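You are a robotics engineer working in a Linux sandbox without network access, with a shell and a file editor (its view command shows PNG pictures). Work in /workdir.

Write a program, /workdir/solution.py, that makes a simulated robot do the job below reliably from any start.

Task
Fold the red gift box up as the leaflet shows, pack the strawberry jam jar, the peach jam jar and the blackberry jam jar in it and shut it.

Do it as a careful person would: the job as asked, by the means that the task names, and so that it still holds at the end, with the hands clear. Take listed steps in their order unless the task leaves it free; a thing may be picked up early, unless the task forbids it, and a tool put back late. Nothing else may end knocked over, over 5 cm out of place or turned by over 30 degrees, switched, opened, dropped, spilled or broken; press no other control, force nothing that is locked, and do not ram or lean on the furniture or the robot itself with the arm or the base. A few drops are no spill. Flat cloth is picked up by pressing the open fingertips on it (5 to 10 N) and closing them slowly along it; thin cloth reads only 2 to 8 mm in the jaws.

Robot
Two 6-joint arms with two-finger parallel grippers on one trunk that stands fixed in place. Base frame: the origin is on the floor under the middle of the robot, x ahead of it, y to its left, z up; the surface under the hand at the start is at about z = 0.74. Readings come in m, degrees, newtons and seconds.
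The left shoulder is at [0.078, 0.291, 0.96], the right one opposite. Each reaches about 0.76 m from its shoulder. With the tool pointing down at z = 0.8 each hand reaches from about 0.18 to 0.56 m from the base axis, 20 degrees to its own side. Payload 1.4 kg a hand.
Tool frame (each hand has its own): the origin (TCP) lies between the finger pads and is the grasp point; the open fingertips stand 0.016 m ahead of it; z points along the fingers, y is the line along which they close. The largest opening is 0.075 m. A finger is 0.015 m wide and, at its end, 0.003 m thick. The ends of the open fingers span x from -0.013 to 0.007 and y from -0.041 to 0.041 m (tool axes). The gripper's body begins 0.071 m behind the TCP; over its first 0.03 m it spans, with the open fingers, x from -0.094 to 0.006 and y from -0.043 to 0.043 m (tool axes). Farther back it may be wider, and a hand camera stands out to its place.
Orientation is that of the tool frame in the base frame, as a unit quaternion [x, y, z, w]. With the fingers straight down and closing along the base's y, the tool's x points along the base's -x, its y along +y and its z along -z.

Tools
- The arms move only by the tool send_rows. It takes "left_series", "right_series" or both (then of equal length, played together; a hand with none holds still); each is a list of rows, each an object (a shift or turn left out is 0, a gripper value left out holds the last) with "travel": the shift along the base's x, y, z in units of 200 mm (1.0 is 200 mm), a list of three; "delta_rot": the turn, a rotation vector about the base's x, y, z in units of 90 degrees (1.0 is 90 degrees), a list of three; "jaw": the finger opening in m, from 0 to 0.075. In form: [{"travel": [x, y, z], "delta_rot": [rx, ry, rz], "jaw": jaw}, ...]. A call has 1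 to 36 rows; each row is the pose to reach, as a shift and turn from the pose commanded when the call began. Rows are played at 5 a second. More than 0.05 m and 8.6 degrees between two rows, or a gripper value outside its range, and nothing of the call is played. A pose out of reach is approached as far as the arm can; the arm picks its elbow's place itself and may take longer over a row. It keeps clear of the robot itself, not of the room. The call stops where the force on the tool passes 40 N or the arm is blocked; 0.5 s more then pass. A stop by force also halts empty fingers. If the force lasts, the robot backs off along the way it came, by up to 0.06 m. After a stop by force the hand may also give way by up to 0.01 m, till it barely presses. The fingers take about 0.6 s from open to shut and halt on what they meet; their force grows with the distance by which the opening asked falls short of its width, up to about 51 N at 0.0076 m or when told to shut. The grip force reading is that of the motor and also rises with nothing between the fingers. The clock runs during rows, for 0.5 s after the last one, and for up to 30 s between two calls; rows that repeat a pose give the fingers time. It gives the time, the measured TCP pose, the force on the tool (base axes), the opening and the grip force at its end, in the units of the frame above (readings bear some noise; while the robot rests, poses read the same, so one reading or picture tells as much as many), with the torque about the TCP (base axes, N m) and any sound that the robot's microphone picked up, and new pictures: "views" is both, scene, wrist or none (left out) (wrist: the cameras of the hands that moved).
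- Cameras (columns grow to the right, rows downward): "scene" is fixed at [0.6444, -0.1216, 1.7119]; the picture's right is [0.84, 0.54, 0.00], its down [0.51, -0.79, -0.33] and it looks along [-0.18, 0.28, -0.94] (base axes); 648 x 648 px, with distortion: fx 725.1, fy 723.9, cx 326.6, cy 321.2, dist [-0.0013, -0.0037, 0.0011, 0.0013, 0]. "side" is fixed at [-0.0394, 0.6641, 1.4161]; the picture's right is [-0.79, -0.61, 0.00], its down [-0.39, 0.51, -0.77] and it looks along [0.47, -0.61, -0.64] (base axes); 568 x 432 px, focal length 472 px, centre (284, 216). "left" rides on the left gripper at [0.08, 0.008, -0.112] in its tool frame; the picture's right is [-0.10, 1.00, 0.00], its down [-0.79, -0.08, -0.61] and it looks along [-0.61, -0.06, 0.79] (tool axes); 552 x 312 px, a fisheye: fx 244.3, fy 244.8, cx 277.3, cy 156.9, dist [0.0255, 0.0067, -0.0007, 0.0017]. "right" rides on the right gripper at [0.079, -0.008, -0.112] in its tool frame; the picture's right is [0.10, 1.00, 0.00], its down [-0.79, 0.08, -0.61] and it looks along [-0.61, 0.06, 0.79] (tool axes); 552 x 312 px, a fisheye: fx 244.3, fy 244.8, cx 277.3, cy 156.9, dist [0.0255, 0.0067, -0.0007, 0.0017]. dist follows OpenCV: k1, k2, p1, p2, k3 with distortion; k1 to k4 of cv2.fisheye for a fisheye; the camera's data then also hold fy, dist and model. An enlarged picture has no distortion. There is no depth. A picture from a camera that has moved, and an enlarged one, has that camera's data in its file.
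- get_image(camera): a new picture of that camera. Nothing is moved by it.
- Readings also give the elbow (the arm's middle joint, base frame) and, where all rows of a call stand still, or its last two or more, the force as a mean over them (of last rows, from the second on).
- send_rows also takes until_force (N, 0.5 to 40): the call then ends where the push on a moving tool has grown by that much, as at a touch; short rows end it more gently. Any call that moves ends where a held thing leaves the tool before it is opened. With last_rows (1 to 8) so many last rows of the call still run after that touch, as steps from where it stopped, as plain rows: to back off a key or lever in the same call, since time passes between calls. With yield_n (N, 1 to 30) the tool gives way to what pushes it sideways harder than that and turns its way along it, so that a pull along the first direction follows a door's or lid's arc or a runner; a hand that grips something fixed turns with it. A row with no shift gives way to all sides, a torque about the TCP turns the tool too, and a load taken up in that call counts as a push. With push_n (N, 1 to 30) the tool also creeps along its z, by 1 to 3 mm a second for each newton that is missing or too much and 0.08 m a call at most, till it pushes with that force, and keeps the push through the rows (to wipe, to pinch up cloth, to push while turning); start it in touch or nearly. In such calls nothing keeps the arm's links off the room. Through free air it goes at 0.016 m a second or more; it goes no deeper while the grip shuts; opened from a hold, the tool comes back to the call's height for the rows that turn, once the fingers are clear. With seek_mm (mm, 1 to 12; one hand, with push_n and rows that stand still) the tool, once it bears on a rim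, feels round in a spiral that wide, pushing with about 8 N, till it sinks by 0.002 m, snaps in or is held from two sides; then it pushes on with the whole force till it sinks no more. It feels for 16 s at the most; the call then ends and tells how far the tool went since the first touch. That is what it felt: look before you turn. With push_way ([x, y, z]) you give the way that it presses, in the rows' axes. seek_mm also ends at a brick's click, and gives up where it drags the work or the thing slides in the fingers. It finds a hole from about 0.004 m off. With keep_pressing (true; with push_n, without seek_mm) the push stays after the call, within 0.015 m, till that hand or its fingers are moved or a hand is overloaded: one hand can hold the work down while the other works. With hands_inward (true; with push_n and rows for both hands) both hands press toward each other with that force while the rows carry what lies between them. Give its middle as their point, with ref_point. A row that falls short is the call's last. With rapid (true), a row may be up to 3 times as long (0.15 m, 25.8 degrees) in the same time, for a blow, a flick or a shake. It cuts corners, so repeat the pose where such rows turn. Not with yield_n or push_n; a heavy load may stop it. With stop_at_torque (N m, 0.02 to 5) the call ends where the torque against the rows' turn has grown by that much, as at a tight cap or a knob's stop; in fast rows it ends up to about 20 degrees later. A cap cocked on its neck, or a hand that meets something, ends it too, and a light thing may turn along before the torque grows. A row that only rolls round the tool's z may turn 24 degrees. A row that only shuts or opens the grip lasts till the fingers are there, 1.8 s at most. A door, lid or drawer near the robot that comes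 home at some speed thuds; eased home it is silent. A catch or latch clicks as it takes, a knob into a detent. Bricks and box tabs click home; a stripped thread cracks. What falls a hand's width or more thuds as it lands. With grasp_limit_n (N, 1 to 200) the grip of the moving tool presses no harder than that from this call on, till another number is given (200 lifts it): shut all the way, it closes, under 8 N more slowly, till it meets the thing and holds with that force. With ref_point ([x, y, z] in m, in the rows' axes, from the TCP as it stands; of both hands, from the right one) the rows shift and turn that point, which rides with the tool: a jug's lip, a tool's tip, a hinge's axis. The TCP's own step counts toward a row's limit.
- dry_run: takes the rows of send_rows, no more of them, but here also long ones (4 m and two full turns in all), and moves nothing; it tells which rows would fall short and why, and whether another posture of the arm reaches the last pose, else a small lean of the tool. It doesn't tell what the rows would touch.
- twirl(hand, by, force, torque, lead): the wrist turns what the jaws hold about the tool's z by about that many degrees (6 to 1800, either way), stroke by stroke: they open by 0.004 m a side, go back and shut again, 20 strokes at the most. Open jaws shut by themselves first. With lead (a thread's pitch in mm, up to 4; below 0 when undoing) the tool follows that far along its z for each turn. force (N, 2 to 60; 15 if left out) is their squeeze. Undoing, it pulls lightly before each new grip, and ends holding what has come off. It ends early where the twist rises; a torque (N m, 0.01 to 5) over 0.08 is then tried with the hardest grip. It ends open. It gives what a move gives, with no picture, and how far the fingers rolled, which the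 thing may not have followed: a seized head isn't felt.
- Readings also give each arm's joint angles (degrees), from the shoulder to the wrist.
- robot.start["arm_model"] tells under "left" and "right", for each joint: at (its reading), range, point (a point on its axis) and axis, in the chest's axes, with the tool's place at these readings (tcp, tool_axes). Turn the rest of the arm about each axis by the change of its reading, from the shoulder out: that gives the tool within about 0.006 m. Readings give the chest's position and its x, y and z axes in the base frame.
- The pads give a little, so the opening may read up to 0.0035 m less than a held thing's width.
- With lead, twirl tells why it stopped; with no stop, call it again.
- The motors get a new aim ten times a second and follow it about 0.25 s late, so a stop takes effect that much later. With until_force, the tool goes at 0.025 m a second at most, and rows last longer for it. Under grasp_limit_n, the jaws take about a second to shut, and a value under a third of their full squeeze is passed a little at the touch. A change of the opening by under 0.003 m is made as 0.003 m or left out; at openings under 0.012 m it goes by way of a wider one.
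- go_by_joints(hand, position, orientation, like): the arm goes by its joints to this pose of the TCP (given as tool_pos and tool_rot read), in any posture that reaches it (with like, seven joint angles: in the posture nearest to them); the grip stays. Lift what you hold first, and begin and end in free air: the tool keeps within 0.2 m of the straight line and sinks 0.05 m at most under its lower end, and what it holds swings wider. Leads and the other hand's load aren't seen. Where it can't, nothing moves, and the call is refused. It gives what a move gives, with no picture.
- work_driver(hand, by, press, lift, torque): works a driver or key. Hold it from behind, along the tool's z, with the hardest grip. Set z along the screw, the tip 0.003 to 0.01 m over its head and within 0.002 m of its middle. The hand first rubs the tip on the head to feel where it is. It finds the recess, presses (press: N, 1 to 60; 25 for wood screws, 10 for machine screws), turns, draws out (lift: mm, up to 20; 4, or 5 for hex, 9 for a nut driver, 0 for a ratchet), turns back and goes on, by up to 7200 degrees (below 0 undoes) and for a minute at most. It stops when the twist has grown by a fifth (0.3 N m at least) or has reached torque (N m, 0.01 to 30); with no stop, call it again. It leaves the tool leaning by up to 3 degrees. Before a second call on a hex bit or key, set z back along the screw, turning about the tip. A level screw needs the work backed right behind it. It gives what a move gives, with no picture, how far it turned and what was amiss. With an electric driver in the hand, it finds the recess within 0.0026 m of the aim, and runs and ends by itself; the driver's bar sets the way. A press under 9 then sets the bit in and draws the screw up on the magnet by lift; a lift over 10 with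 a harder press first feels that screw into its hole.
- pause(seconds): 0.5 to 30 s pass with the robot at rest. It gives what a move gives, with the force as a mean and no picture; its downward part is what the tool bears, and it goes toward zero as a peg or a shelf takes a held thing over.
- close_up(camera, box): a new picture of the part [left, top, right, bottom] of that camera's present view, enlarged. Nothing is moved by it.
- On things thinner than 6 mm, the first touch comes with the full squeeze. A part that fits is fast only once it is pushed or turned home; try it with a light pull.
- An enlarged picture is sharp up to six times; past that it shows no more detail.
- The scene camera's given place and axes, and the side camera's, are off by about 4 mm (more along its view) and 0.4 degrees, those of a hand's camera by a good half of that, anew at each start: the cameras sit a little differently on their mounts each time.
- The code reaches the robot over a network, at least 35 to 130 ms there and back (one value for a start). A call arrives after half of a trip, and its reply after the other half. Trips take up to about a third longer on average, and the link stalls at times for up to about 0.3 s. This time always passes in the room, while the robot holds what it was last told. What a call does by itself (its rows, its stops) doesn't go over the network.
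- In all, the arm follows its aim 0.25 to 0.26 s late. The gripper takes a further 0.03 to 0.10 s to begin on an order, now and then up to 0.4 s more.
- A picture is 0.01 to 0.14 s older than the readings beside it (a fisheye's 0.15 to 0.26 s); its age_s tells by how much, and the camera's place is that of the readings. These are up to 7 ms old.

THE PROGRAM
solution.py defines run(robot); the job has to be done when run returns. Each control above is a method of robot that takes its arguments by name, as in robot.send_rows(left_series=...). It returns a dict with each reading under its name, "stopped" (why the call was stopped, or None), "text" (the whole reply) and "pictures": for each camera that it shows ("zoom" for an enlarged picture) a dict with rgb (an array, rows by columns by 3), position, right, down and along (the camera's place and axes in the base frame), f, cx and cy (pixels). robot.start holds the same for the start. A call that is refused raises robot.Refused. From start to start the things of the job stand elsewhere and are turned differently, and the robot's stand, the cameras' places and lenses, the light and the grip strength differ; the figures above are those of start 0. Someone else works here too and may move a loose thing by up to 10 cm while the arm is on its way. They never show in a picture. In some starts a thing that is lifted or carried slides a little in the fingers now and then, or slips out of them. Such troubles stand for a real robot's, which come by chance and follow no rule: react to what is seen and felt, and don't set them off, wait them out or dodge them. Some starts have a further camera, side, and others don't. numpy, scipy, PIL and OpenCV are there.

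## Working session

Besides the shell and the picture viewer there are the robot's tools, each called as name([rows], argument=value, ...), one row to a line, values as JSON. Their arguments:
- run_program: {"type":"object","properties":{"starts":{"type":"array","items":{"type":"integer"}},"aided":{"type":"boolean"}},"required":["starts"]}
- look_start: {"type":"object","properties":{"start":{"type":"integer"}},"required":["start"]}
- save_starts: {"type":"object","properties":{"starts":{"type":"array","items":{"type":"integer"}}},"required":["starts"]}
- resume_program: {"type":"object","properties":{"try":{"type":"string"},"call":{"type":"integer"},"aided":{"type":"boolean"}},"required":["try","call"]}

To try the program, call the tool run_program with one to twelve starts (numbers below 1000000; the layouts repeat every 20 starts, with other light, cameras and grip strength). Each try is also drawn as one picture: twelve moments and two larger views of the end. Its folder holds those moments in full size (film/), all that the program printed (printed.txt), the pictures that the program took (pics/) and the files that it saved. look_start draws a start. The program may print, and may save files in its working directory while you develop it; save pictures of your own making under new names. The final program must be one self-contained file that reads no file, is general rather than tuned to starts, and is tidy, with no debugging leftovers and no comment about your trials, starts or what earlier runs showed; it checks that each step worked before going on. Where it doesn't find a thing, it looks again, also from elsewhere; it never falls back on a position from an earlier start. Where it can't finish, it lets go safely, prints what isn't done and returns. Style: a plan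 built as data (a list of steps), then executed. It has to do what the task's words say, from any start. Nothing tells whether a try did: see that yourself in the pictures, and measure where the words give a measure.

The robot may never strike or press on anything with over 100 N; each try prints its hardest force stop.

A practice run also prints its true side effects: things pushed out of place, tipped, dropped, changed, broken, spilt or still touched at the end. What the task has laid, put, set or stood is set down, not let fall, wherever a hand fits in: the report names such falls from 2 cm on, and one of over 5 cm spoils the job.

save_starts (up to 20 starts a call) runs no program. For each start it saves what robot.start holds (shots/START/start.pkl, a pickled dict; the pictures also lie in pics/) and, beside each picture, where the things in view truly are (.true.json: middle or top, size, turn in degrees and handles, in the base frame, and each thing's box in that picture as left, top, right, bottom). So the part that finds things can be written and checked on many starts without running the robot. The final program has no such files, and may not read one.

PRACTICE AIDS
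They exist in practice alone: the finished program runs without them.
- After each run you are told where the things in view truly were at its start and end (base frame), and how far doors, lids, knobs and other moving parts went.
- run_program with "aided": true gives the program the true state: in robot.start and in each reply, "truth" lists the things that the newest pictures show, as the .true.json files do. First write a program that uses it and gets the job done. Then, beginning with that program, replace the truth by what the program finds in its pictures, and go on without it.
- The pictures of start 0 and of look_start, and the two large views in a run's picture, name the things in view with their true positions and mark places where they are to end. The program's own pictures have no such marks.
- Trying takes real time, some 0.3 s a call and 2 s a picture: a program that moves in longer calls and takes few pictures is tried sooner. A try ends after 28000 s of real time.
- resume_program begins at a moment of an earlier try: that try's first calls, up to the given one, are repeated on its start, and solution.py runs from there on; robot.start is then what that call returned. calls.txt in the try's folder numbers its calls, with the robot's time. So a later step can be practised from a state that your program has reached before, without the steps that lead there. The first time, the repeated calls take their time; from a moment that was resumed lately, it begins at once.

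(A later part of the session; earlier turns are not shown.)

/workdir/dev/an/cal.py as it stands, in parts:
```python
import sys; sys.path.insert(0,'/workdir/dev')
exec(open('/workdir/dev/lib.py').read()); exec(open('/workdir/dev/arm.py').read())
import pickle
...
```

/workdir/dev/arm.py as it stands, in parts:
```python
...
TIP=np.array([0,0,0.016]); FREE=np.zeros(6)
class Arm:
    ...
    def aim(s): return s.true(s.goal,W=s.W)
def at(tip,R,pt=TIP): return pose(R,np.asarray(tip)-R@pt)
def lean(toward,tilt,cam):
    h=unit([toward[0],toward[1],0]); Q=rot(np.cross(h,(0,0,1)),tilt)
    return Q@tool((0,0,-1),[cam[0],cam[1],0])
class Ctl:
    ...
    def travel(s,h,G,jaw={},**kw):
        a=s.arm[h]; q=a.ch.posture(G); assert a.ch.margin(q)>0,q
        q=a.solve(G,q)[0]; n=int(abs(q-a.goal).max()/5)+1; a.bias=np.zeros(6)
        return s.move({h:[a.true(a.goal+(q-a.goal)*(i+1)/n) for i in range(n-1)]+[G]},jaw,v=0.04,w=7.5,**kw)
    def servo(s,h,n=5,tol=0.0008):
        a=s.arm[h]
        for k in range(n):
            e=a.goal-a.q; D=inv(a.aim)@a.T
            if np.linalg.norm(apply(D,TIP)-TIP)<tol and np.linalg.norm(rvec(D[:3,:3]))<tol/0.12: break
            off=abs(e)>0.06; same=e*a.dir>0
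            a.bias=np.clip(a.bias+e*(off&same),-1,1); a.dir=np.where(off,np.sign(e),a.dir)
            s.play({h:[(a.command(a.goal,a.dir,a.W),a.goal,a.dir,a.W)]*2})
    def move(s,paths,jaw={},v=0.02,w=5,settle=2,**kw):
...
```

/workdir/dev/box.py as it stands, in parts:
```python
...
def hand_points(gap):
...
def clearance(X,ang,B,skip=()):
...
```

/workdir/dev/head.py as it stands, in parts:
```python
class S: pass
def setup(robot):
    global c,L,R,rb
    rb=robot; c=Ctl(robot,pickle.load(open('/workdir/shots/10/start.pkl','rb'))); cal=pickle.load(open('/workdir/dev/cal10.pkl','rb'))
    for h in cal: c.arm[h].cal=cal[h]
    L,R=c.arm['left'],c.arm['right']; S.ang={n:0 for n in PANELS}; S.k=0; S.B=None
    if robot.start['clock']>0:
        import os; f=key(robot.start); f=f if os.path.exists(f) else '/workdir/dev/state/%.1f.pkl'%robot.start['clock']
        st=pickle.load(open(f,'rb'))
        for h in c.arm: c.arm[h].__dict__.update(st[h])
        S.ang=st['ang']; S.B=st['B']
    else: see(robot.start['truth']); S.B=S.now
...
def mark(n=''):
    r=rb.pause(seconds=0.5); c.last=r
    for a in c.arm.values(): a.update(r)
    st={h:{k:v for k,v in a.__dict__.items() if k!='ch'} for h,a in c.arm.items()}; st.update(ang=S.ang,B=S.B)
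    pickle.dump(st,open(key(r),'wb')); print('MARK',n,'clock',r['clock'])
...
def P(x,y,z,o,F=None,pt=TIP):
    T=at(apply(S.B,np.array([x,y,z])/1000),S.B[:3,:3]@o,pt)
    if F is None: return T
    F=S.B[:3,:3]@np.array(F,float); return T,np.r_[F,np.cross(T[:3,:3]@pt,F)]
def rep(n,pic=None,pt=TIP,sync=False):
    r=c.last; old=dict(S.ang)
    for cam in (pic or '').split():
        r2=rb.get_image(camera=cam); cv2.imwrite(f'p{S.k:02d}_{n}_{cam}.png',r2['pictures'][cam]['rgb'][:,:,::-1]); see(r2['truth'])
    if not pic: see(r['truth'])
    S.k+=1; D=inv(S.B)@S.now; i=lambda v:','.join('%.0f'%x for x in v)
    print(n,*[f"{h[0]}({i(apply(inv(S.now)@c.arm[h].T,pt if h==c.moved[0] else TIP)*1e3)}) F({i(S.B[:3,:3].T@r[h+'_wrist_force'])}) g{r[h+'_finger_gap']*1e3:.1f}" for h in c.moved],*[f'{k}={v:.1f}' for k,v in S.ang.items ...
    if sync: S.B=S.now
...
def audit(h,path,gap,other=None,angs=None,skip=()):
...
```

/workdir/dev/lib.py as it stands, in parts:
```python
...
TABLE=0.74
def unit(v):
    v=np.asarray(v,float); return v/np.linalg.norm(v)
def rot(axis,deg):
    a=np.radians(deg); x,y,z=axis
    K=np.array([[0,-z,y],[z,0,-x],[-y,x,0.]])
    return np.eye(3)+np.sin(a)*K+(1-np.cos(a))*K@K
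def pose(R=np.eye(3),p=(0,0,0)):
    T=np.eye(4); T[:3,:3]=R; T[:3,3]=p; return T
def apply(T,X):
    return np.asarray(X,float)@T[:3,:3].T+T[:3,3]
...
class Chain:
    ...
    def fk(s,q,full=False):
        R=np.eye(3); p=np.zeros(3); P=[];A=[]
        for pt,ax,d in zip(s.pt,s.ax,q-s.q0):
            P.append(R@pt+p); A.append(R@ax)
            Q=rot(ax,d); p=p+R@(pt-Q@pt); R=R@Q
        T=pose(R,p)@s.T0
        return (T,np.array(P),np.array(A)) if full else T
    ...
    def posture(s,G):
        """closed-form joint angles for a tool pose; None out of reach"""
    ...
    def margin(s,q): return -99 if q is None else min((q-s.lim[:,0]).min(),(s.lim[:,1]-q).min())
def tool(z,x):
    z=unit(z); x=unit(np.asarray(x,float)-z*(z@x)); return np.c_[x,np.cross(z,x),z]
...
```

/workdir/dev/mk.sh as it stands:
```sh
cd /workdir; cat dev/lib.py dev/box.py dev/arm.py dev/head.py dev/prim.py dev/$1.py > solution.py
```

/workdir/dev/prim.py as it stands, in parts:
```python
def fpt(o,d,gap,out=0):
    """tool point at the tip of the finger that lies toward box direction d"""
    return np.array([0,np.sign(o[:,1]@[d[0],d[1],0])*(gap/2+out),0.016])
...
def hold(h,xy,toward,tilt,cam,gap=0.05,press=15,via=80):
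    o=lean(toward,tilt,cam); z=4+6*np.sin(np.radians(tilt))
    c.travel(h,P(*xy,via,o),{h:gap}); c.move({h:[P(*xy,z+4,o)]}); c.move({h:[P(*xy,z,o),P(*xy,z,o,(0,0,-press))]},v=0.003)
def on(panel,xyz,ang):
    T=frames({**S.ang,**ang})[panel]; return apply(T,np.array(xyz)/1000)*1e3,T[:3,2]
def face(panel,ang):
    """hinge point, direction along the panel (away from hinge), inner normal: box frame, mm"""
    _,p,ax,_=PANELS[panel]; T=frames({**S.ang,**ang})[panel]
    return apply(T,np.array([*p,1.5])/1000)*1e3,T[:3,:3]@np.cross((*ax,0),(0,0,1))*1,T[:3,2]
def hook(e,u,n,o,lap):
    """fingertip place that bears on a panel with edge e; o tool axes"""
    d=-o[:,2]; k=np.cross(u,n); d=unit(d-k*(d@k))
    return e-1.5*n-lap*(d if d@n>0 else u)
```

```bash
cd /workdir; sed -i 's/np.cross((\*ax,0),(0,0,1))\*1/np.cross((0,0,1),(*ax,0))/' dev/prim.py; cat > dev/e12.py <<'E'
def main():
    h='left'; out=(0,-1); g=0.04
    oh=lean((-1,0),30,(1,0)); H=P(50,15,7,oh)
    o=lambda ln:rot((1,0,0),-ln)@lean((1,0),25,(-1,0))
    path=[];angs=[]
    for a in [13]+list(range(20,181,10)):
        O=o(np.interp(a,[13,90,150],[-15,-10,-5])); p,u,n=face('front',{'front':a}); lap=np.interp(a,[13,40,90,140],[6,9,12,13])
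        F=np.interp(a,[13,50,90,140],[3,2.5,1,0])*-u+n*np.interp(a,[13,150],[0.7,2.5])
        path.append(P(*hook(p+57.6*u+[-45,0,0],u,n,O,lap),O,F,fpt(O,out,g)+[-0.005,0,0]*np.array(0))); angs.append({'front':a})
    oh=lean((-1,0),30,(1,0)); H=P(60,30,7,oh)
    audit('right',[H],0.025,(path[-1][0],g)); audit(h,path,g,(H,0.025),angs)
    c.move({h:[pose(L.aim[:3,:3],L.aim[:3,3]+[0,0,0.06])]},jaw={h:g},grasp_limit_n=200); c.travel(h,pose(path[0][0][:3,:3],path[0][0][:3,3]+[0,0,0.06]))
    hold('right',(60,30),(-1,0),30,(1,0),0.025,20); rep('hold')
    G=path[0][0]; d=S.B[:3,1]*-0.006
    c.move({h:[pose(G[:3,:3],G[:3,3]+d)]}); c.servo(h); pt=fpt(o(0),out,g); rep('ready',pt=pt)
    for i,G in enumerate(path):
        c.move({h:[G]},v=0.004); rep(str(angs[i]['front']),pt=pt)
        if angs[i]['front'] in (90,150): mark()
    c.move({h:[x[0] for x in path[::-1][:10]]},v=0.01); rep('back',pt=pt)
    c.move({h:[pose(L.aim[:3,:3],L.aim[:3,3]+[0,0,0.06])]}); rep('free','scene'); mark()
E
sh dev/mk.sh e12; python3 dev/dry.py 80.7
```

```text
dry ok, calls 26
  check right {'table': (4, 0), 'base': (1, 0), 'back': (3, 0), 'joints': (69, 0), 'arms': (7, 0), 'mount': (180, 0)}
  check left {'table': (0, 17), 'base': (-1, 17), 'front': (-1, 11), 'back': (5, 17), 'joints': (13, 0), 'arms': (6, 16), 'mount': (44, 0)}
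```

```bash
cd /workdir; sed -i 's/\[-45,0,0\]/[-55,0,0]/; s/range(20,181,10)/range(20,171,10)/; s/\[::-1\]\[:10\]/[::-1][:9]/' dev/e12.py; sh dev/mk.sh e12; python3 dev/dry.py 80.7
```

```text
dry ok, calls 25
  check right {'table': (4, 0), 'base': (1, 0), 'back': (3, 0), 'joints': (69, 0), 'arms': (11, 0), 'mount': (180, 0)}
  check left {'table': (5, 0), 'base': (5, 16), 'front': (-1, 11), 'joints': (13, 0), 'arms': (11, 16), 'mount': (44, 0)}
```

resume_program(try="025_start10", call=49, aided=true)

```text
start 10: the program ran to its end; ended at 139 s after 34 calls; force stops 0; side effects: gift is still touched; picture: runs/031_start10/film.png
truly, at the start (base frame, m): red gift box middle [0.349, 0.135, 0.741], turned -94.0 degrees; strawberry jam jar middle [0.284, -0.252, 0.761], turned -77.0 degrees; red gift box inside top [0.353, 0.135, 0.743], turned -94.0 degrees; peach jam jar middle [0.357, -0.235, 0.761], turned -77.0 degrees; blackberry jam jar middle [0.43, -0.218, 0.761], turned -77.0 degrees; tasting jar tray middle [0.357, -0.235, 0.746], turned -77.0 degrees; red gift box front wall middle [0.274, 0.14, 0.741], turned to 0.0 degrees (shut 90.0, open 0.0); red gift box right front ear middle [0.268, 0.033, 0.741], turned to -0.0 degrees (shut 90.0, open 0.0); red gift box right outer wall middle [0.341, 0.015, 0.741], turned to -0.0 degrees (shut 90.0, open 0.0); red gift box right inner wall middle [0.336, -0.049, 0.741], turned to -0.0 degrees (shut 90.0, open 0.0); red gift box back wall middle [0.425, 0.13, 0.741], turned to -0.0 degrees (shut 90.0, open 0.0); red gift box right wall top middle [0.338, -0.017, 0.741], turned to -0.0 degrees (shut 90.0, open 0.0); red gift box right back ear middle [0.415, 0.022, 0.741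], turned to 0.0 degrees (shut 90.0, open 0.0); red gift box left front ear middle [0.283, 0.247, 0.741], turned to -0.0 degrees (shut 90.0, open 0.0); red gift box left outer wall middle [0.358, 0.255, 0.741], turned to -0.0 degrees (shut 90.0, open 0.0); red gift box left back ear middle [0.43, 0.237, 0.741], turned to 0.0 degrees (shut 90.0, open 0.0)
truly, at the end (base frame, m): red gift box middle [0.358, 0.134, 0.741], turned -97.0 degrees; strawberry jam jar middle [0.284, -0.252, 0.761], turned -77.0 degrees; red gift box inside top [0.362, 0.133, 0.743], turned -97.0 degrees; peach jam jar middle [0.357, -0.235, 0.761], turned -77.0 degrees; blackberry jam jar middle [0.43, -0.218, 0.761], turned -77.0 degrees; red gift box right outer wall middle [0.342, 0.015, 0.742], turned to 0.4 degrees (shut 90.0, open 0.0); red gift box right back ear middle [0.417, 0.018, 0.742], turned to 0.2 degrees (shut 90.0, open 0.0); red gift box back wall middle [0.433, 0.124, 0.741], turned to 0.0 degrees (shut 90.0, open 0.0); red gift box right wall top middle [0.338, -0.017, 0.742], turned to -0.1 degrees (shut 90.0, open 0.0); red gift box right front ear middle [0.272, 0.037, 0.749], turned to 0.0 degrees (shut 90.0, open 0.0); red gift box right inner wall middle [0.334, -0.048, 0.742], turned to -0.0 degrees (shut 90.0, open 0.0); red gift box right lid wing middle [0.493, 0.015, 0.742], turned to 0.1 degrees (shut 90.0, open 0.0); red gift box front wall middle [0.284, 0.143, 0.75], turned to 16.6 degrees (shut 90.0, open 0.0); red gift box left front ear middle [0.299, 0.25, 0.749], turned to 0.0 degrees (shut 90.0, open 0.0); red gift box lid middle [0.506, 0.115, 0.742], turned to -0.0 degrees (shut 90.0, open 0.0); red gift box left outer wall middle [0.373, 0.253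, 0.742], turned to 0.1 degrees (shut 90.0, open 0.0)
truly, parts that move: red gift box front wall turns from 90 (shut) to 0 (open) degrees: 0 at the start, 0 to 37.8 on the way, 16.6 at the end; red gift box right front ear turns from 90 (shut) to 0 (open) degrees: -0 at the start, -0 to -0 on the way, 0 at the end; red gift box right outer wall turns from 90 (shut) to 0 (open) degrees: -0 at the start, -0 to 0.5 on the way, 0.4 at the end; red gift box right inner wall turns from 90 (shut) to 0 (open) degrees: -0 at the start, -0 to -0 on the way, -0 at the end; red gift box back wall turns from 90 (shut) to 0 (open) degrees: -0 at the start, -0 to 0.3 on the way, 0 at the end; red gift box right wall top turns from 90 (shut) to 0 (open) degrees: -0 at the start, -0.1 to -0 on the way, -0.1 at the end; red gift box right back ear turns from 90 (shut) to 0 (open) degrees: 0 at the start, 0 to 0.2 on the way, 0.2 at the end; red gift box left front ear turns from 90 (shut) to 0 (open) degrees: -0 at the start, -0 to -0 on the way, 0 at the end
  check right {'table': (4, 0), 'base': (1, 0), 'back': (3, 0), 'joints': (69, 0), 'arms': (11, 0), 'mount': (180, 0)}
  check left {'table': (5, 0), 'base': (5, 16), 'front': (-1, 11), 'joints': (13, 0), 'arms': (11, 16), 'mount': (44, 0)}
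hold r(64,26,1) F(-0,1,19) g25.1 box -0,-0,0,1,0 
ready l(-55,-108,8) F(0,1,2) g39.9 box -0,-0,0,1,0 
13 l(-54,-103,8) F(-1,-7,3) g40.3 box -0,-0,0,1,0 
20 l(-54,-102,12) F(2,-5,-5) g40.3 front=17.3 box -0,-0,0,1,0 
30 l(-55,-99,19) F(2,-4,-4) g40.3 front=24.4 box -0,-0,0,1,0 
40 l(-54,-97,26) F(2,-3,-6) g40.3 front=32.2 box -1,2,-1,2,0 
50 l(-53,-94,33) F(-0,-6,-2) g40.3 front=37.8 box -1,3,-2,2,0 
60 l(-48,-70,46) F(0,-2,0) g39.9 front=16.6 box -2,6,-3,1,0 
70 l(-48,-58,51) F(1,-4,-0) g39.9 box -2,6,-3,1,0 
80 l(-49,-51,51) F(0,-4,-0) g39.9 box -2,6,-3,1,0 
90 l(-50,-41,52) F(1,-4,0) g39.9 box -2,6,-3,1,0 
MARK  clock 118.9
100 l(-49,-35,51) F(1,-4,0) g39.9 box -2,6,-3,1,0 
110 l(-49,-27,49) F(-0,-3,1) g39.9 box -2,6,-3,1,0 
120 l(-51,-21,45) F(1,-4,0) g39.9 box -2,6,-3,1,0 
130 l(-51,-15,39) F(0,-4,-0) g39.9 box -2,6,-3,1,0 
140 l(-51,-9,34) F(2,-5,1) g39.9 box -2,6,-3,1,0 
150 l(-52,-7,26) F(0,-5,1) g39.9 box -2,6,-3,1,0 
MARK  clock 129.8
160 l(-53,-6,18) F(-0,-4,2) g39.9 box -2,6,-3,1,0 
170 l(-53,-6,10) F(1,-3,1) g39.9 box -2,6,-3,1,0 
back l(-48,-54,48) F(-1,4,-2) g39.9 box -2,6,-3,1,0 
free l(-50,-35,112) F(1,1,-3) g39.9 box -2,6,-3,1,0 
MARK  clock 138.5
```

```bash
cd /workdir; cat > dev/e11.py <<'E'
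def main():
    out=(-1,0); cam=(0,-1); h='left'; o=lambda ln:lean(out,ln,cam)
    def grip(a,r=35,z=1.5,F=None,rel=90,pt=TIP):
        p,n=on('innerL',(-155.7-r,0,z),{'innerL':a,'topL':0,'outerL':0}); return P(*p,o(a-rel),F,pt)
    def fold(a): c.move({h:[grip(b,F=(0,0,-3)) for b in np.linspace(S.ang['innerL'],a,8)]},w=3); rep(f'to{a}',sync=True)
    def release(a):
        a=max(a,40)
        for g in (0.012,0.025,0.04): c.move({h:[grip(a)]},jaw={h:g},settle=3,grasp_limit_n=200)
        rep('rest',sync=True)
    def regrip():
        c.move({h:[grip(max(40,S.ang['innerL']))]}); c.move({h:[grip(max(40,S.ang['innerL']))]},jaw={h:0},settle=5,grasp_limit_n=30)
    for seq in ((100,65),(145,100),(65,),(52,),(40,),(90,70),(120,85),(145,70)):
        for a in seq: fold(a)
        release(a); print('   =>',S.ang['innerL'],S.ang['topL']); regrip()
E
sh dev/mk.sh e11; python3 dev/dry.py 48.4
```

```text
dry ok, calls 59
```

resume_program(try="028_start10", call=21, aided=true)

```text
start 10: the program ran to its end; ended at 185 s after 54 calls; force stops 0; side effects: gift left inner is still touched; picture: runs/032_start10/film.png
truly, at the start (base frame, m): red gift box middle [0.349, 0.135, 0.741], turned -94.0 degrees; strawberry jam jar middle [0.284, -0.252, 0.761], turned -77.0 degrees; red gift box inside top [0.353, 0.135, 0.743], turned -94.0 degrees; peach jam jar middle [0.357, -0.235, 0.761], turned -77.0 degrees; blackberry jam jar middle [0.43, -0.218, 0.761], turned -77.0 degrees; tasting jar tray middle [0.357, -0.235, 0.746], turned -77.0 degrees; red gift box front wall middle [0.274, 0.14, 0.741], turned to 0.0 degrees (shut 90.0, open 0.0); red gift box right front ear middle [0.268, 0.033, 0.741], turned to -0.0 degrees (shut 90.0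, open 0.0); red gift box right outer wall middle [0.341, 0.015, 0.741], turned to -0.0 degrees (shut 90.0, open 0.0); red gift box right inner wall middle [0.336, -0.049, 0.741], turned to -0.0 degrees (shut 90.0, open 0.0); red gift box back wall middle [0.425, 0.13, 0.741], turned to -0.0 degrees (shut 90.0, open 0.0); red gift box right wall top middle [0.338, -0.017, 0.741], turned to -0.0 degrees (shut 90.0, open 0.0); red gift box right back ear middle [0.415, 0.022, 0.741], turned to 0.0 degrees (shut 90.0, open 0.0); red gift box left front ear middle [0.283, 0.247, 0.741], turned to -0.0 degrees (shut 90.0, open 0.0); red gift box left outer wall middle [0.358, 0.255, 0.741], turned to -0.0 degrees (shut 90.0, open 0.0); red gift box left back ear middle [0.43, 0.237, 0.741], turned to 0.0 degrees (shut 90.0, open 0.0)
truly, at the end (base frame, m): red gift box middle [0.351, 0.154, 0.741], turned -93.0 degrees; strawberry jam jar middle [0.284, -0.252, 0.761], turned -77.0 degrees; red gift box inside top [0.355, 0.153, 0.743], turned -93.0 degrees; peach jam jar middle [0.357, -0.235, 0.761], turned -77.0 degrees; blackberry jam jar middle [0.43, -0.218, 0.761], turned -77.0 degrees; red gift box left inner wall middle [0.36, 0.318, 0.768], turned to 71.4 degrees (shut 90.0, open 0.0); red gift box left wall top middle [0.36, 0.306, 0.742], turned to -0.5 degrees (shut 90.0, open 0.0); red gift box left outer wall middle [0.358, 0.274, 0.742], turned to 0.3 degrees (shut 90.0, open 0.0); red gift box left front ear middle [0.283, 0.265, 0.742], turned to 0.2 degrees (shut 90.0, open 0.0); red gift box left back ear middle [0.431, 0.257, 0.742], turned to 0.1 degrees (shut 90.0, open 0.0); red gift box left lid wing middle [0.506, 0.246, 0.742], turned to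 0.0 degrees (shut 90.0, open 0.0); red gift box front wall middle [0.276, 0.158, 0.742], turned to 0.4 degrees (shut 90.0, open 0.0); red gift box back wall middle [0.427, 0.15, 0.741], turned to -0.0 degrees (shut 90.0, open 0.0); tasting jar tray middle [0.357, -0.235, 0.746], turned -77.0 degrees; red gift box lid middle [0.5, 0.146, 0.742], turned to 0.1 degrees (shut 90.0, open 0.0); red gift box right inner wall middle [0.341, -0.03, 0.742], turned to 0.0 degrees (shut 90.0, open 0.0)
truly, parts that move: red gift box front wall turns from 90 (shut) to 0 (open) degrees: 0 at the start, 0 to 0.4 on the way, 0.4 at the end; red gift box right front ear turns from 90 (shut) to 0 (open) degrees: -0 at the start, -0 to 0.1 on the way, 0.1 at the end; red gift box right outer wall turns from 90 (shut) to 0 (open) degrees: -0 at the start, -0 to -0 on the way, -0 at the end; red gift box right inner wall turns from 90 (shut) to 0 (open) degrees: -0 at the start, -0 to -0 on the way, 0 at the end; red gift box back wall turns from 90 (shut) to 0 (open) degrees: -0 at the start, -0 to 0.7 on the way, -0 at the end; red gift box right wall top turns from 90 (shut) to 0 (open) degrees: -0 at the start, -0 to -0 on the way, -0 at the end; red gift box right back ear turns from 90 (shut) to 0 (open) degrees: 0 at the start, 0 to 0 on the way, 0 at the end; red gift box left front ear turns from 90 (shut) to 0 (open) degrees: -0 at the start, -0 to 0.3 on the way, 0.2 at the end
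to100 l(-148,0,40) F(0,-5,7) g2.3 topL=4.7 innerL=94.0 box 1,-2,0,2,0 
to65 l(-171,-2,36) F(2,-4,5) g2.3 topL=0.2 innerL=64.2 box -0,1,0,2,0 
rest l(-172,-2,34) F(0,-3,1) g40.6 outerL=0.8 innerL=47.9 box 1,1,0,2,0 
   => 47.9 0.6
to145 l(-125,-2,23) F(-1,-4,5) g2.3 outerL=-0.1 topL=4.5 innerL=140.1 box -1,2,0,2,0 
to100 l(-148,-2,38) F(1,2,2) g2.3 back=0.7 topL=0.0 innerL=100.3 box -4,-0,0,2,1 
rest l(-152,0,36) F(1,4,-1) g40.3 back=0.1 outerL=0.4 topL=1.1 innerL=75.8 box 1,0,1,2,0 
   => 75.8 1.1
to65 l(-169,-1,35) F(3,-4,4) g2.3 outerL=-0.2 topL=-0.8 innerL=66.0 box -3,1,-0,2,0 
rest l(-171,-1,32) F(2,-4,1) g40.3 box 0,-0,-0,2,0 
   => 65.9 -0.8
to52 l(-176,-1,31) F(3,-4,4) g2.3 innerL=52.7 box -1,-0,-0,2,0 
rest l(-177,-3,29) F(2,-0,2) g40.3 innerL=58.7 box 0,0,-0,2,0 
   => 58.7 -1.3
to40 l(-183,-1,26) F(2,-3,6) g2.3 topL=-2.1 innerL=42.0 box 0,0,-0,2,0 
rest l(-181,-2,25) F(1,0,0) g40.3 topL=-1.3 innerL=58.7 box -1,-0,-0,2,0 
   => 58.7 -1.3
to90 l(-155,0,38) F(-0,3,3) g2.3 topL=-0.3 innerL=89.4 box 0,-1,-0,2,0 
to70 l(-166,-0,36) F(1,-4,4) g2.3 topL=-0.9 innerL=70.9 box -3,-0,-0,2,0 
rest l(-168,-2,33) F(1,-2,-0) g40.3 box -0,0,-0,2,0 
   => 70.9 -0.9
to120 l(-137,-4,33) F(-3,-6,5) g2.3 topL=1.0 innerL=118.6 box -1,3,-0,2,0 
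to85 l(-157,-3,38) F(1,-4,4) g2.3 topL=-0.4 innerL=85.3 box -2,1,-0,2,0 
rest l(-160,-2,37) F(1,-4,1) g40.3 innerL=75.4 box 0,0,-0,2,0 
   => 75.4 -0.2
to145 l(-126,-0,23) F(-2,-2,6) g2.3 topL=2.1 innerL=142.1 box 0,0,-0,2,0 
to70 l(-166,2,36) F(2,-5,4) g2.3 topL=-1.2 innerL=71.8 box -5,-4,-0,2,0 
rest l(-169,-4,35) F(-2,4,-2) g40.3 innerL=71.1 box -1,-0,-0,2,0 
   => 71.1 -1.2
```

```bash
cd /workdir
cat > /tmp/feas.py <<'E'
import sys; exec(open('/workdir/dev/lib.py').read()); exec(open('/workdir/dev/box.py').read()); exec(open('/workdir/dev/arm.py').read())
st=pickle.load(open('/workdir/shots/10/start.pkl','rb')); CH={h:Chain(st,h) for h in('left','right')}
print(CH['left'].lim.T, CH['left'].pt)
HP=np.array([(x,y,z) for x in(6,-94) for y in(-55,55) for z in(-68,-86)]+[(100,0,-121),(85,0,-136),(-73,0,-200),(-44,29,-200),(-44,-29,-200),(-15,0,-200)])/1000
def marg(h,G):
    q=CH[h].posture(G)
    if q is None: return -99
    T,J,A=CH[h].fk(q,True); X=np.vstack([apply(G,HP),J[3:]]); r=np.r_[np.zeros(len(HP)),[.04]*3]
    m=(np.hypot(np.maximum(X[:,0]-0.155,0),np.maximum(X[:,2]-0.91,0))-r).min()
    elbow=np.degrees(np.arccos(unit(J[2]-J[1])@unit(J[3]-J[2])))
    return min(CH[h].margin(q),m*500,(elbow-15))
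def ori(ax,ln,psi,side):
    """hinge axis ax (folding positive), lean ln about it, tilt psi; side: camera along +-ax"""
    ax=np.array([*ax,0.]); R=tool((0,0,-1),side*ax); R=rot(np.cross(side*ax,(0,0,1)),-psi)@R if 1 else R
    return rot(ax,ln)@R
def op(h,B,p,ax,leans,psis,r=35):
    best=(-99,)
    for side in(1,-1):
        for psi in psis:
            m=min(marg(h,B@at(np.array(p)/1000+r/1000*(rot((*ax,0),l)@[0,0,1]),ori(ax,l,psi,side))) for l in leans)
            best=max(best,(round(m),side,psi))
    return best
if __name__=='__main__':
  for name,h,p,ax,leans,psis,r in [('frontQ','left',(0,-75,0),(-1,0),(0,25,50),(0,),0),('frontPinch','left',(0,-46.6,0),(-1,0),(-45,0,55),(0,-15,15,-30,30),35),('tuckQ','left',(0,220,0),(1,0),(0,25,50),(0,),0),('tuckPinch','left',(0,194.6,0),(1,0),(-45,0,55),(0,-15,15,-30,30),32)]:
    print(name,h)
    for x,y in ((0.32,0.15),(0.36,0.2),(0.42,0.2),(0.42,0.3)):
        print(' ',x,y,*['%-14s'%(str(op(h,pose(rot((0,0,1),yaw),(x,y,0.74)),p,ax,leans,psis,r)).replace(' ','')) for yaw in(-90,-75,-60,-45,-30,-15,0)])
E
python3 /tmp/feas.py
```

```text
[[-148.  -88.    2.  -88.    2. -118.]
 [ 173.  118.  175.   88.  178.  118.]] [[0.06   0.2999 0.9191]
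 [0.0768 0.2891 0.96  ]
 [0.1455 0.2451 1.2111]
 [0.3578 0.1094 1.222 ]
 [0.3914 0.0879 1.1482]
 [0.3583 0.1092 1.1127]]
frontQ left
  0.32 0.15 (11,1,0)       (16,1,0)       (24,1,0)       (21,1,0)       (20,1,0)       (24,1,0)       (32,1,0)      
  0.36 0.2 (8,-1,0)       (8,1,0)        (14,1,0)       (24,1,0)       (38,1,0)       (39,1,0)       (38,1,0)      
  0.42 0.2 (-6,-1,0)      (-3,-1,0)      (-2,1,0)       (9,1,0)        (24,1,0)       (39,1,0)       (38,1,0)      
  0.42 0.3 (-5,1,0)       (-2,-1,0)      (-2,-1,0)      (2,1,0)        (12,1,0)       (26,1,0)       (39,1,0)      
frontPinch left
  0.32 0.15 (-20,1,30)     (-16,1,-15)    (-6,1,0)       (0,1,0)        (5,1,-15)      (9,1,0)        (10,1,15)     
  0.36 0.2 (-14,-1,0)     (-7,1,15)      (0,1,15)       (3,1,15)       (17,1,0)       (20,1,15)      (23,1,30)     
  0.42 0.2 (-21,-1,-30)   (-14,-1,-30)   (1,1,30)       (15,1,30)      (28,1,30)      (32,1,15)      (36,1,30)     
  0.42 0.3 (-99,1,30)     (-17,-1,-30)   (-12,-1,-15)   (5,1,30)       (26,1,30)      (29,1,15)      (32,1,15)     
tuckQ left
  0.32 0.15 (15,1,0)       (26,-1,0)      (35,-1,0)      (42,-1,0)      (40,-1,0)      (38,-1,0)      (32,-1,0)     
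  0.36 0.2 (10,1,0)       (12,1,0)       (18,-1,0)      (33,-1,0)      (40,-1,0)      (39,-1,0)      (38,-1,0)     
  0.42 0.2 (-99,1,0)      (-99,1,0)      (0,1,0)        (-10,1,0)      (19,-1,0)      (37,-1,0)      (38,-1,0)     
  0.42 0.3 (-99,1,0)      (-99,1,0)      (-99,1,0)      (2,1,0)        (-9,1,0)       (26,-1,0)      (39,-1,0)     
tuckPinch left
  0.32 0.15 (-99,1,30)     (-99,1,30)     (-9,1,-30)     (3,-1,30)      (20,-1,30)     (28,-1,15)     (28,-1,0)     
  0.36 0.2 (-99,1,30)     (-99,1,30)     (-99,1,30)     (-5,1,-30)     (8,-1,30)      (26,-1,30)     (32,-1,15)    
  0.42 0.2 (-99,1,30)     (-99,1,30)     (-99,1,30)     (-99,1,30)     (-15,1,-30)    (29,-1,30)     (34,-1,30)    
  0.42 0.3 (-99,1,30)     (-99,1,30)     (-99,1,30)     (-99,1,30)     (-99,1,30)     (-13,1,-30)    (29,-1,30)    
```

```bash
cd /workdir
cp /tmp/feas.py dev/an/feas.py; cat > /tmp/f2.py <<'E'
__name__='x'; import io,contextlib
with contextlib.redirect_stdout(io.StringIO()): exec(open('/workdir/dev/an/feas.py').read())
H=hand_points(0.003)[::2]
def G(s,side,psi,a,r=25,u=30): 
    return at(np.array([s*(87.4+u),46.6,1.5])/1000+r/1000*(rot((1,0,0),a-90)@[0,0,1]),ori((1,0),a-90,psi*s*side,side))
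for s,side,psis in((1,-1,(15,25,35,45)),(1,1,(50,60))):
  for psi in psis:
    print('cam',side,'psi',psi,(G(s,side,psi,90)[:3,2]).round(2),[{k:round(v*1e3) for k,v in clearance(apply(G(s,side,psi,a),H)+[0,0,TABLE],{'back':a,'front':88},pose(p=(0,0,TABLE)),('ear_bR',)).items() if v<0.006} for a in (55,145)])
for h in('left','right'):
  for s in(1,-1):
    print(h,'ear',s)
    for x,y in ((0.33,0.15),(0.36,0.25),(0.42,0.15),(0.42,0.28)):
        print(' ',x,y,*['%4d'%max(min(marg(h,pose(rot((0,0,1),yaw),(x,y,0.74))@G(s,-s,psi,a)) for a in(60,90,120,145)) for psi in(15,25,35)) for yaw in range(-135,31,15)])
print(list(range(-135,31,15)))
E
python3 /tmp/f2.py
```

```text
cam -1 psi 15 [-0.26  0.   -0.97] [{'tuck': 5, 'wingR': 4}, {'tuck': 5, 'ear_fR': 2, 'wingR': 4}]
cam -1 psi 25 [-0.42  0.   -0.91] [{}, {'table': -1, 'innerR': 3}]
cam -1 psi 35 [-0.57  0.   -0.82] [{'table': 6}, {'table': -14, 'innerR': -1}]
cam -1 psi 45 [-0.71  0.   -0.71] [{'table': -11}, {'table': -26, 'outerR': 5, 'topR': 4, 'innerR': -1}]
cam 1 psi 50 [-0.77  0.   -0.64] [{'wingR': 1}, {'ear_fR': -1, 'wingR': 1, 'innerR': 4}]
cam 1 psi 60 [-0.87  0.   -0.5 ] [{'table': -4, 'wingR': 3}, {'table': -10, 'ear_fR': 3, 'wingR': 3, 'innerR': 0}]
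left ear 1
  0.33 0.15  -20  -20  -99  -99  -99  -99  -99  -99  -99  -99  -99  -99
  0.36 0.25  -20  -20   -8  -99  -99  -99  -99  -99  -99  -99  -99  -99
  0.42 0.15  -99  -99  -99  -99  -99  -99  -99  -99  -99  -99  -99  -99
  0.42 0.28  -20    0  -99  -99  -99  -99  -99  -99  -99  -99  -99  -99
left ear -1
  0.33 0.15  -99  -99    0   12  -20  -68  -50  -44  -40  -45  -20  -20
  0.36 0.25  -99  -99  -99   -2    1  -20  -50  -43  -56  -59  -56  -20
  0.42 0.15  -99  -99  -99  -99    8  -16  -23  -35  -60  -31   -8   -7
  0.42 0.28  -99  -99  -99  -99  -14   -3  -21  -20  -43  -51  -48  -12
right ear 1
  0.33 0.15  -47  -54  -29   -8  -99  -99  -99  -99  -99  -99  -99  -99
  0.36 0.25  -44  -58  -36  -17  -99  -99  -99  -99  -99  -99  -99  -99
  0.42 0.15  -59  -42  -21   -9  -99  -99  -99  -99  -99  -99  -99  -99
  0.42 0.28  -49  -55  -34  -99  -99  -99  -99  -99  -99  -99  -99  -99
right ear -1
  0.33 0.15  -99  -99  -99  -99  -99  -99  -99  -99  -99  -99  -20  -20
  0.36 0.25  -99  -99  -99  -99  -99  -99  -99  -99  -99  -99  -99  -20
  0.42 0.15  -99  -99  -99  -99  -99  -99  -99  -99  -99  -99  -20  -24
  0.42 0.28  -99  -99  -99  -99  -99  -99  -99  -99  -99  -99  -99  -99
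[-135, -120, -105, -90, -75, -60, -45, -30, -15, 0, 15, 30]
```

```bash
cd /workdir; ls; ls dev runs | head -100
```

```text
dev
pics
runs
shots
solution.py
start0
dev:
an
arm.py
box.py
cal10.pkl
dry.py
e1.py
e10.py
e11.py
e12.py
e2.py
e3.py
e4.py
e5.py
e6.py
e7.py
e8.py
e9.py
head.py
lib.py
mk.sh
mont.py
ortho.png
prim.py
state

runs:
002_start16
003_start16
004_start10
005_start10
006_start10
007_start10
008_start10
009_start10
010_start10
011_start10
012_start10
013_start10
014_start10
015_start10
016_start10
017_start10
018_start10
019_start10
020_start10
021_start10
022_start10
023_start10
024_start10
025_start10
026_start10
027_start10
028_start10
029_start10
030_start10
031_start10
032_start10
```

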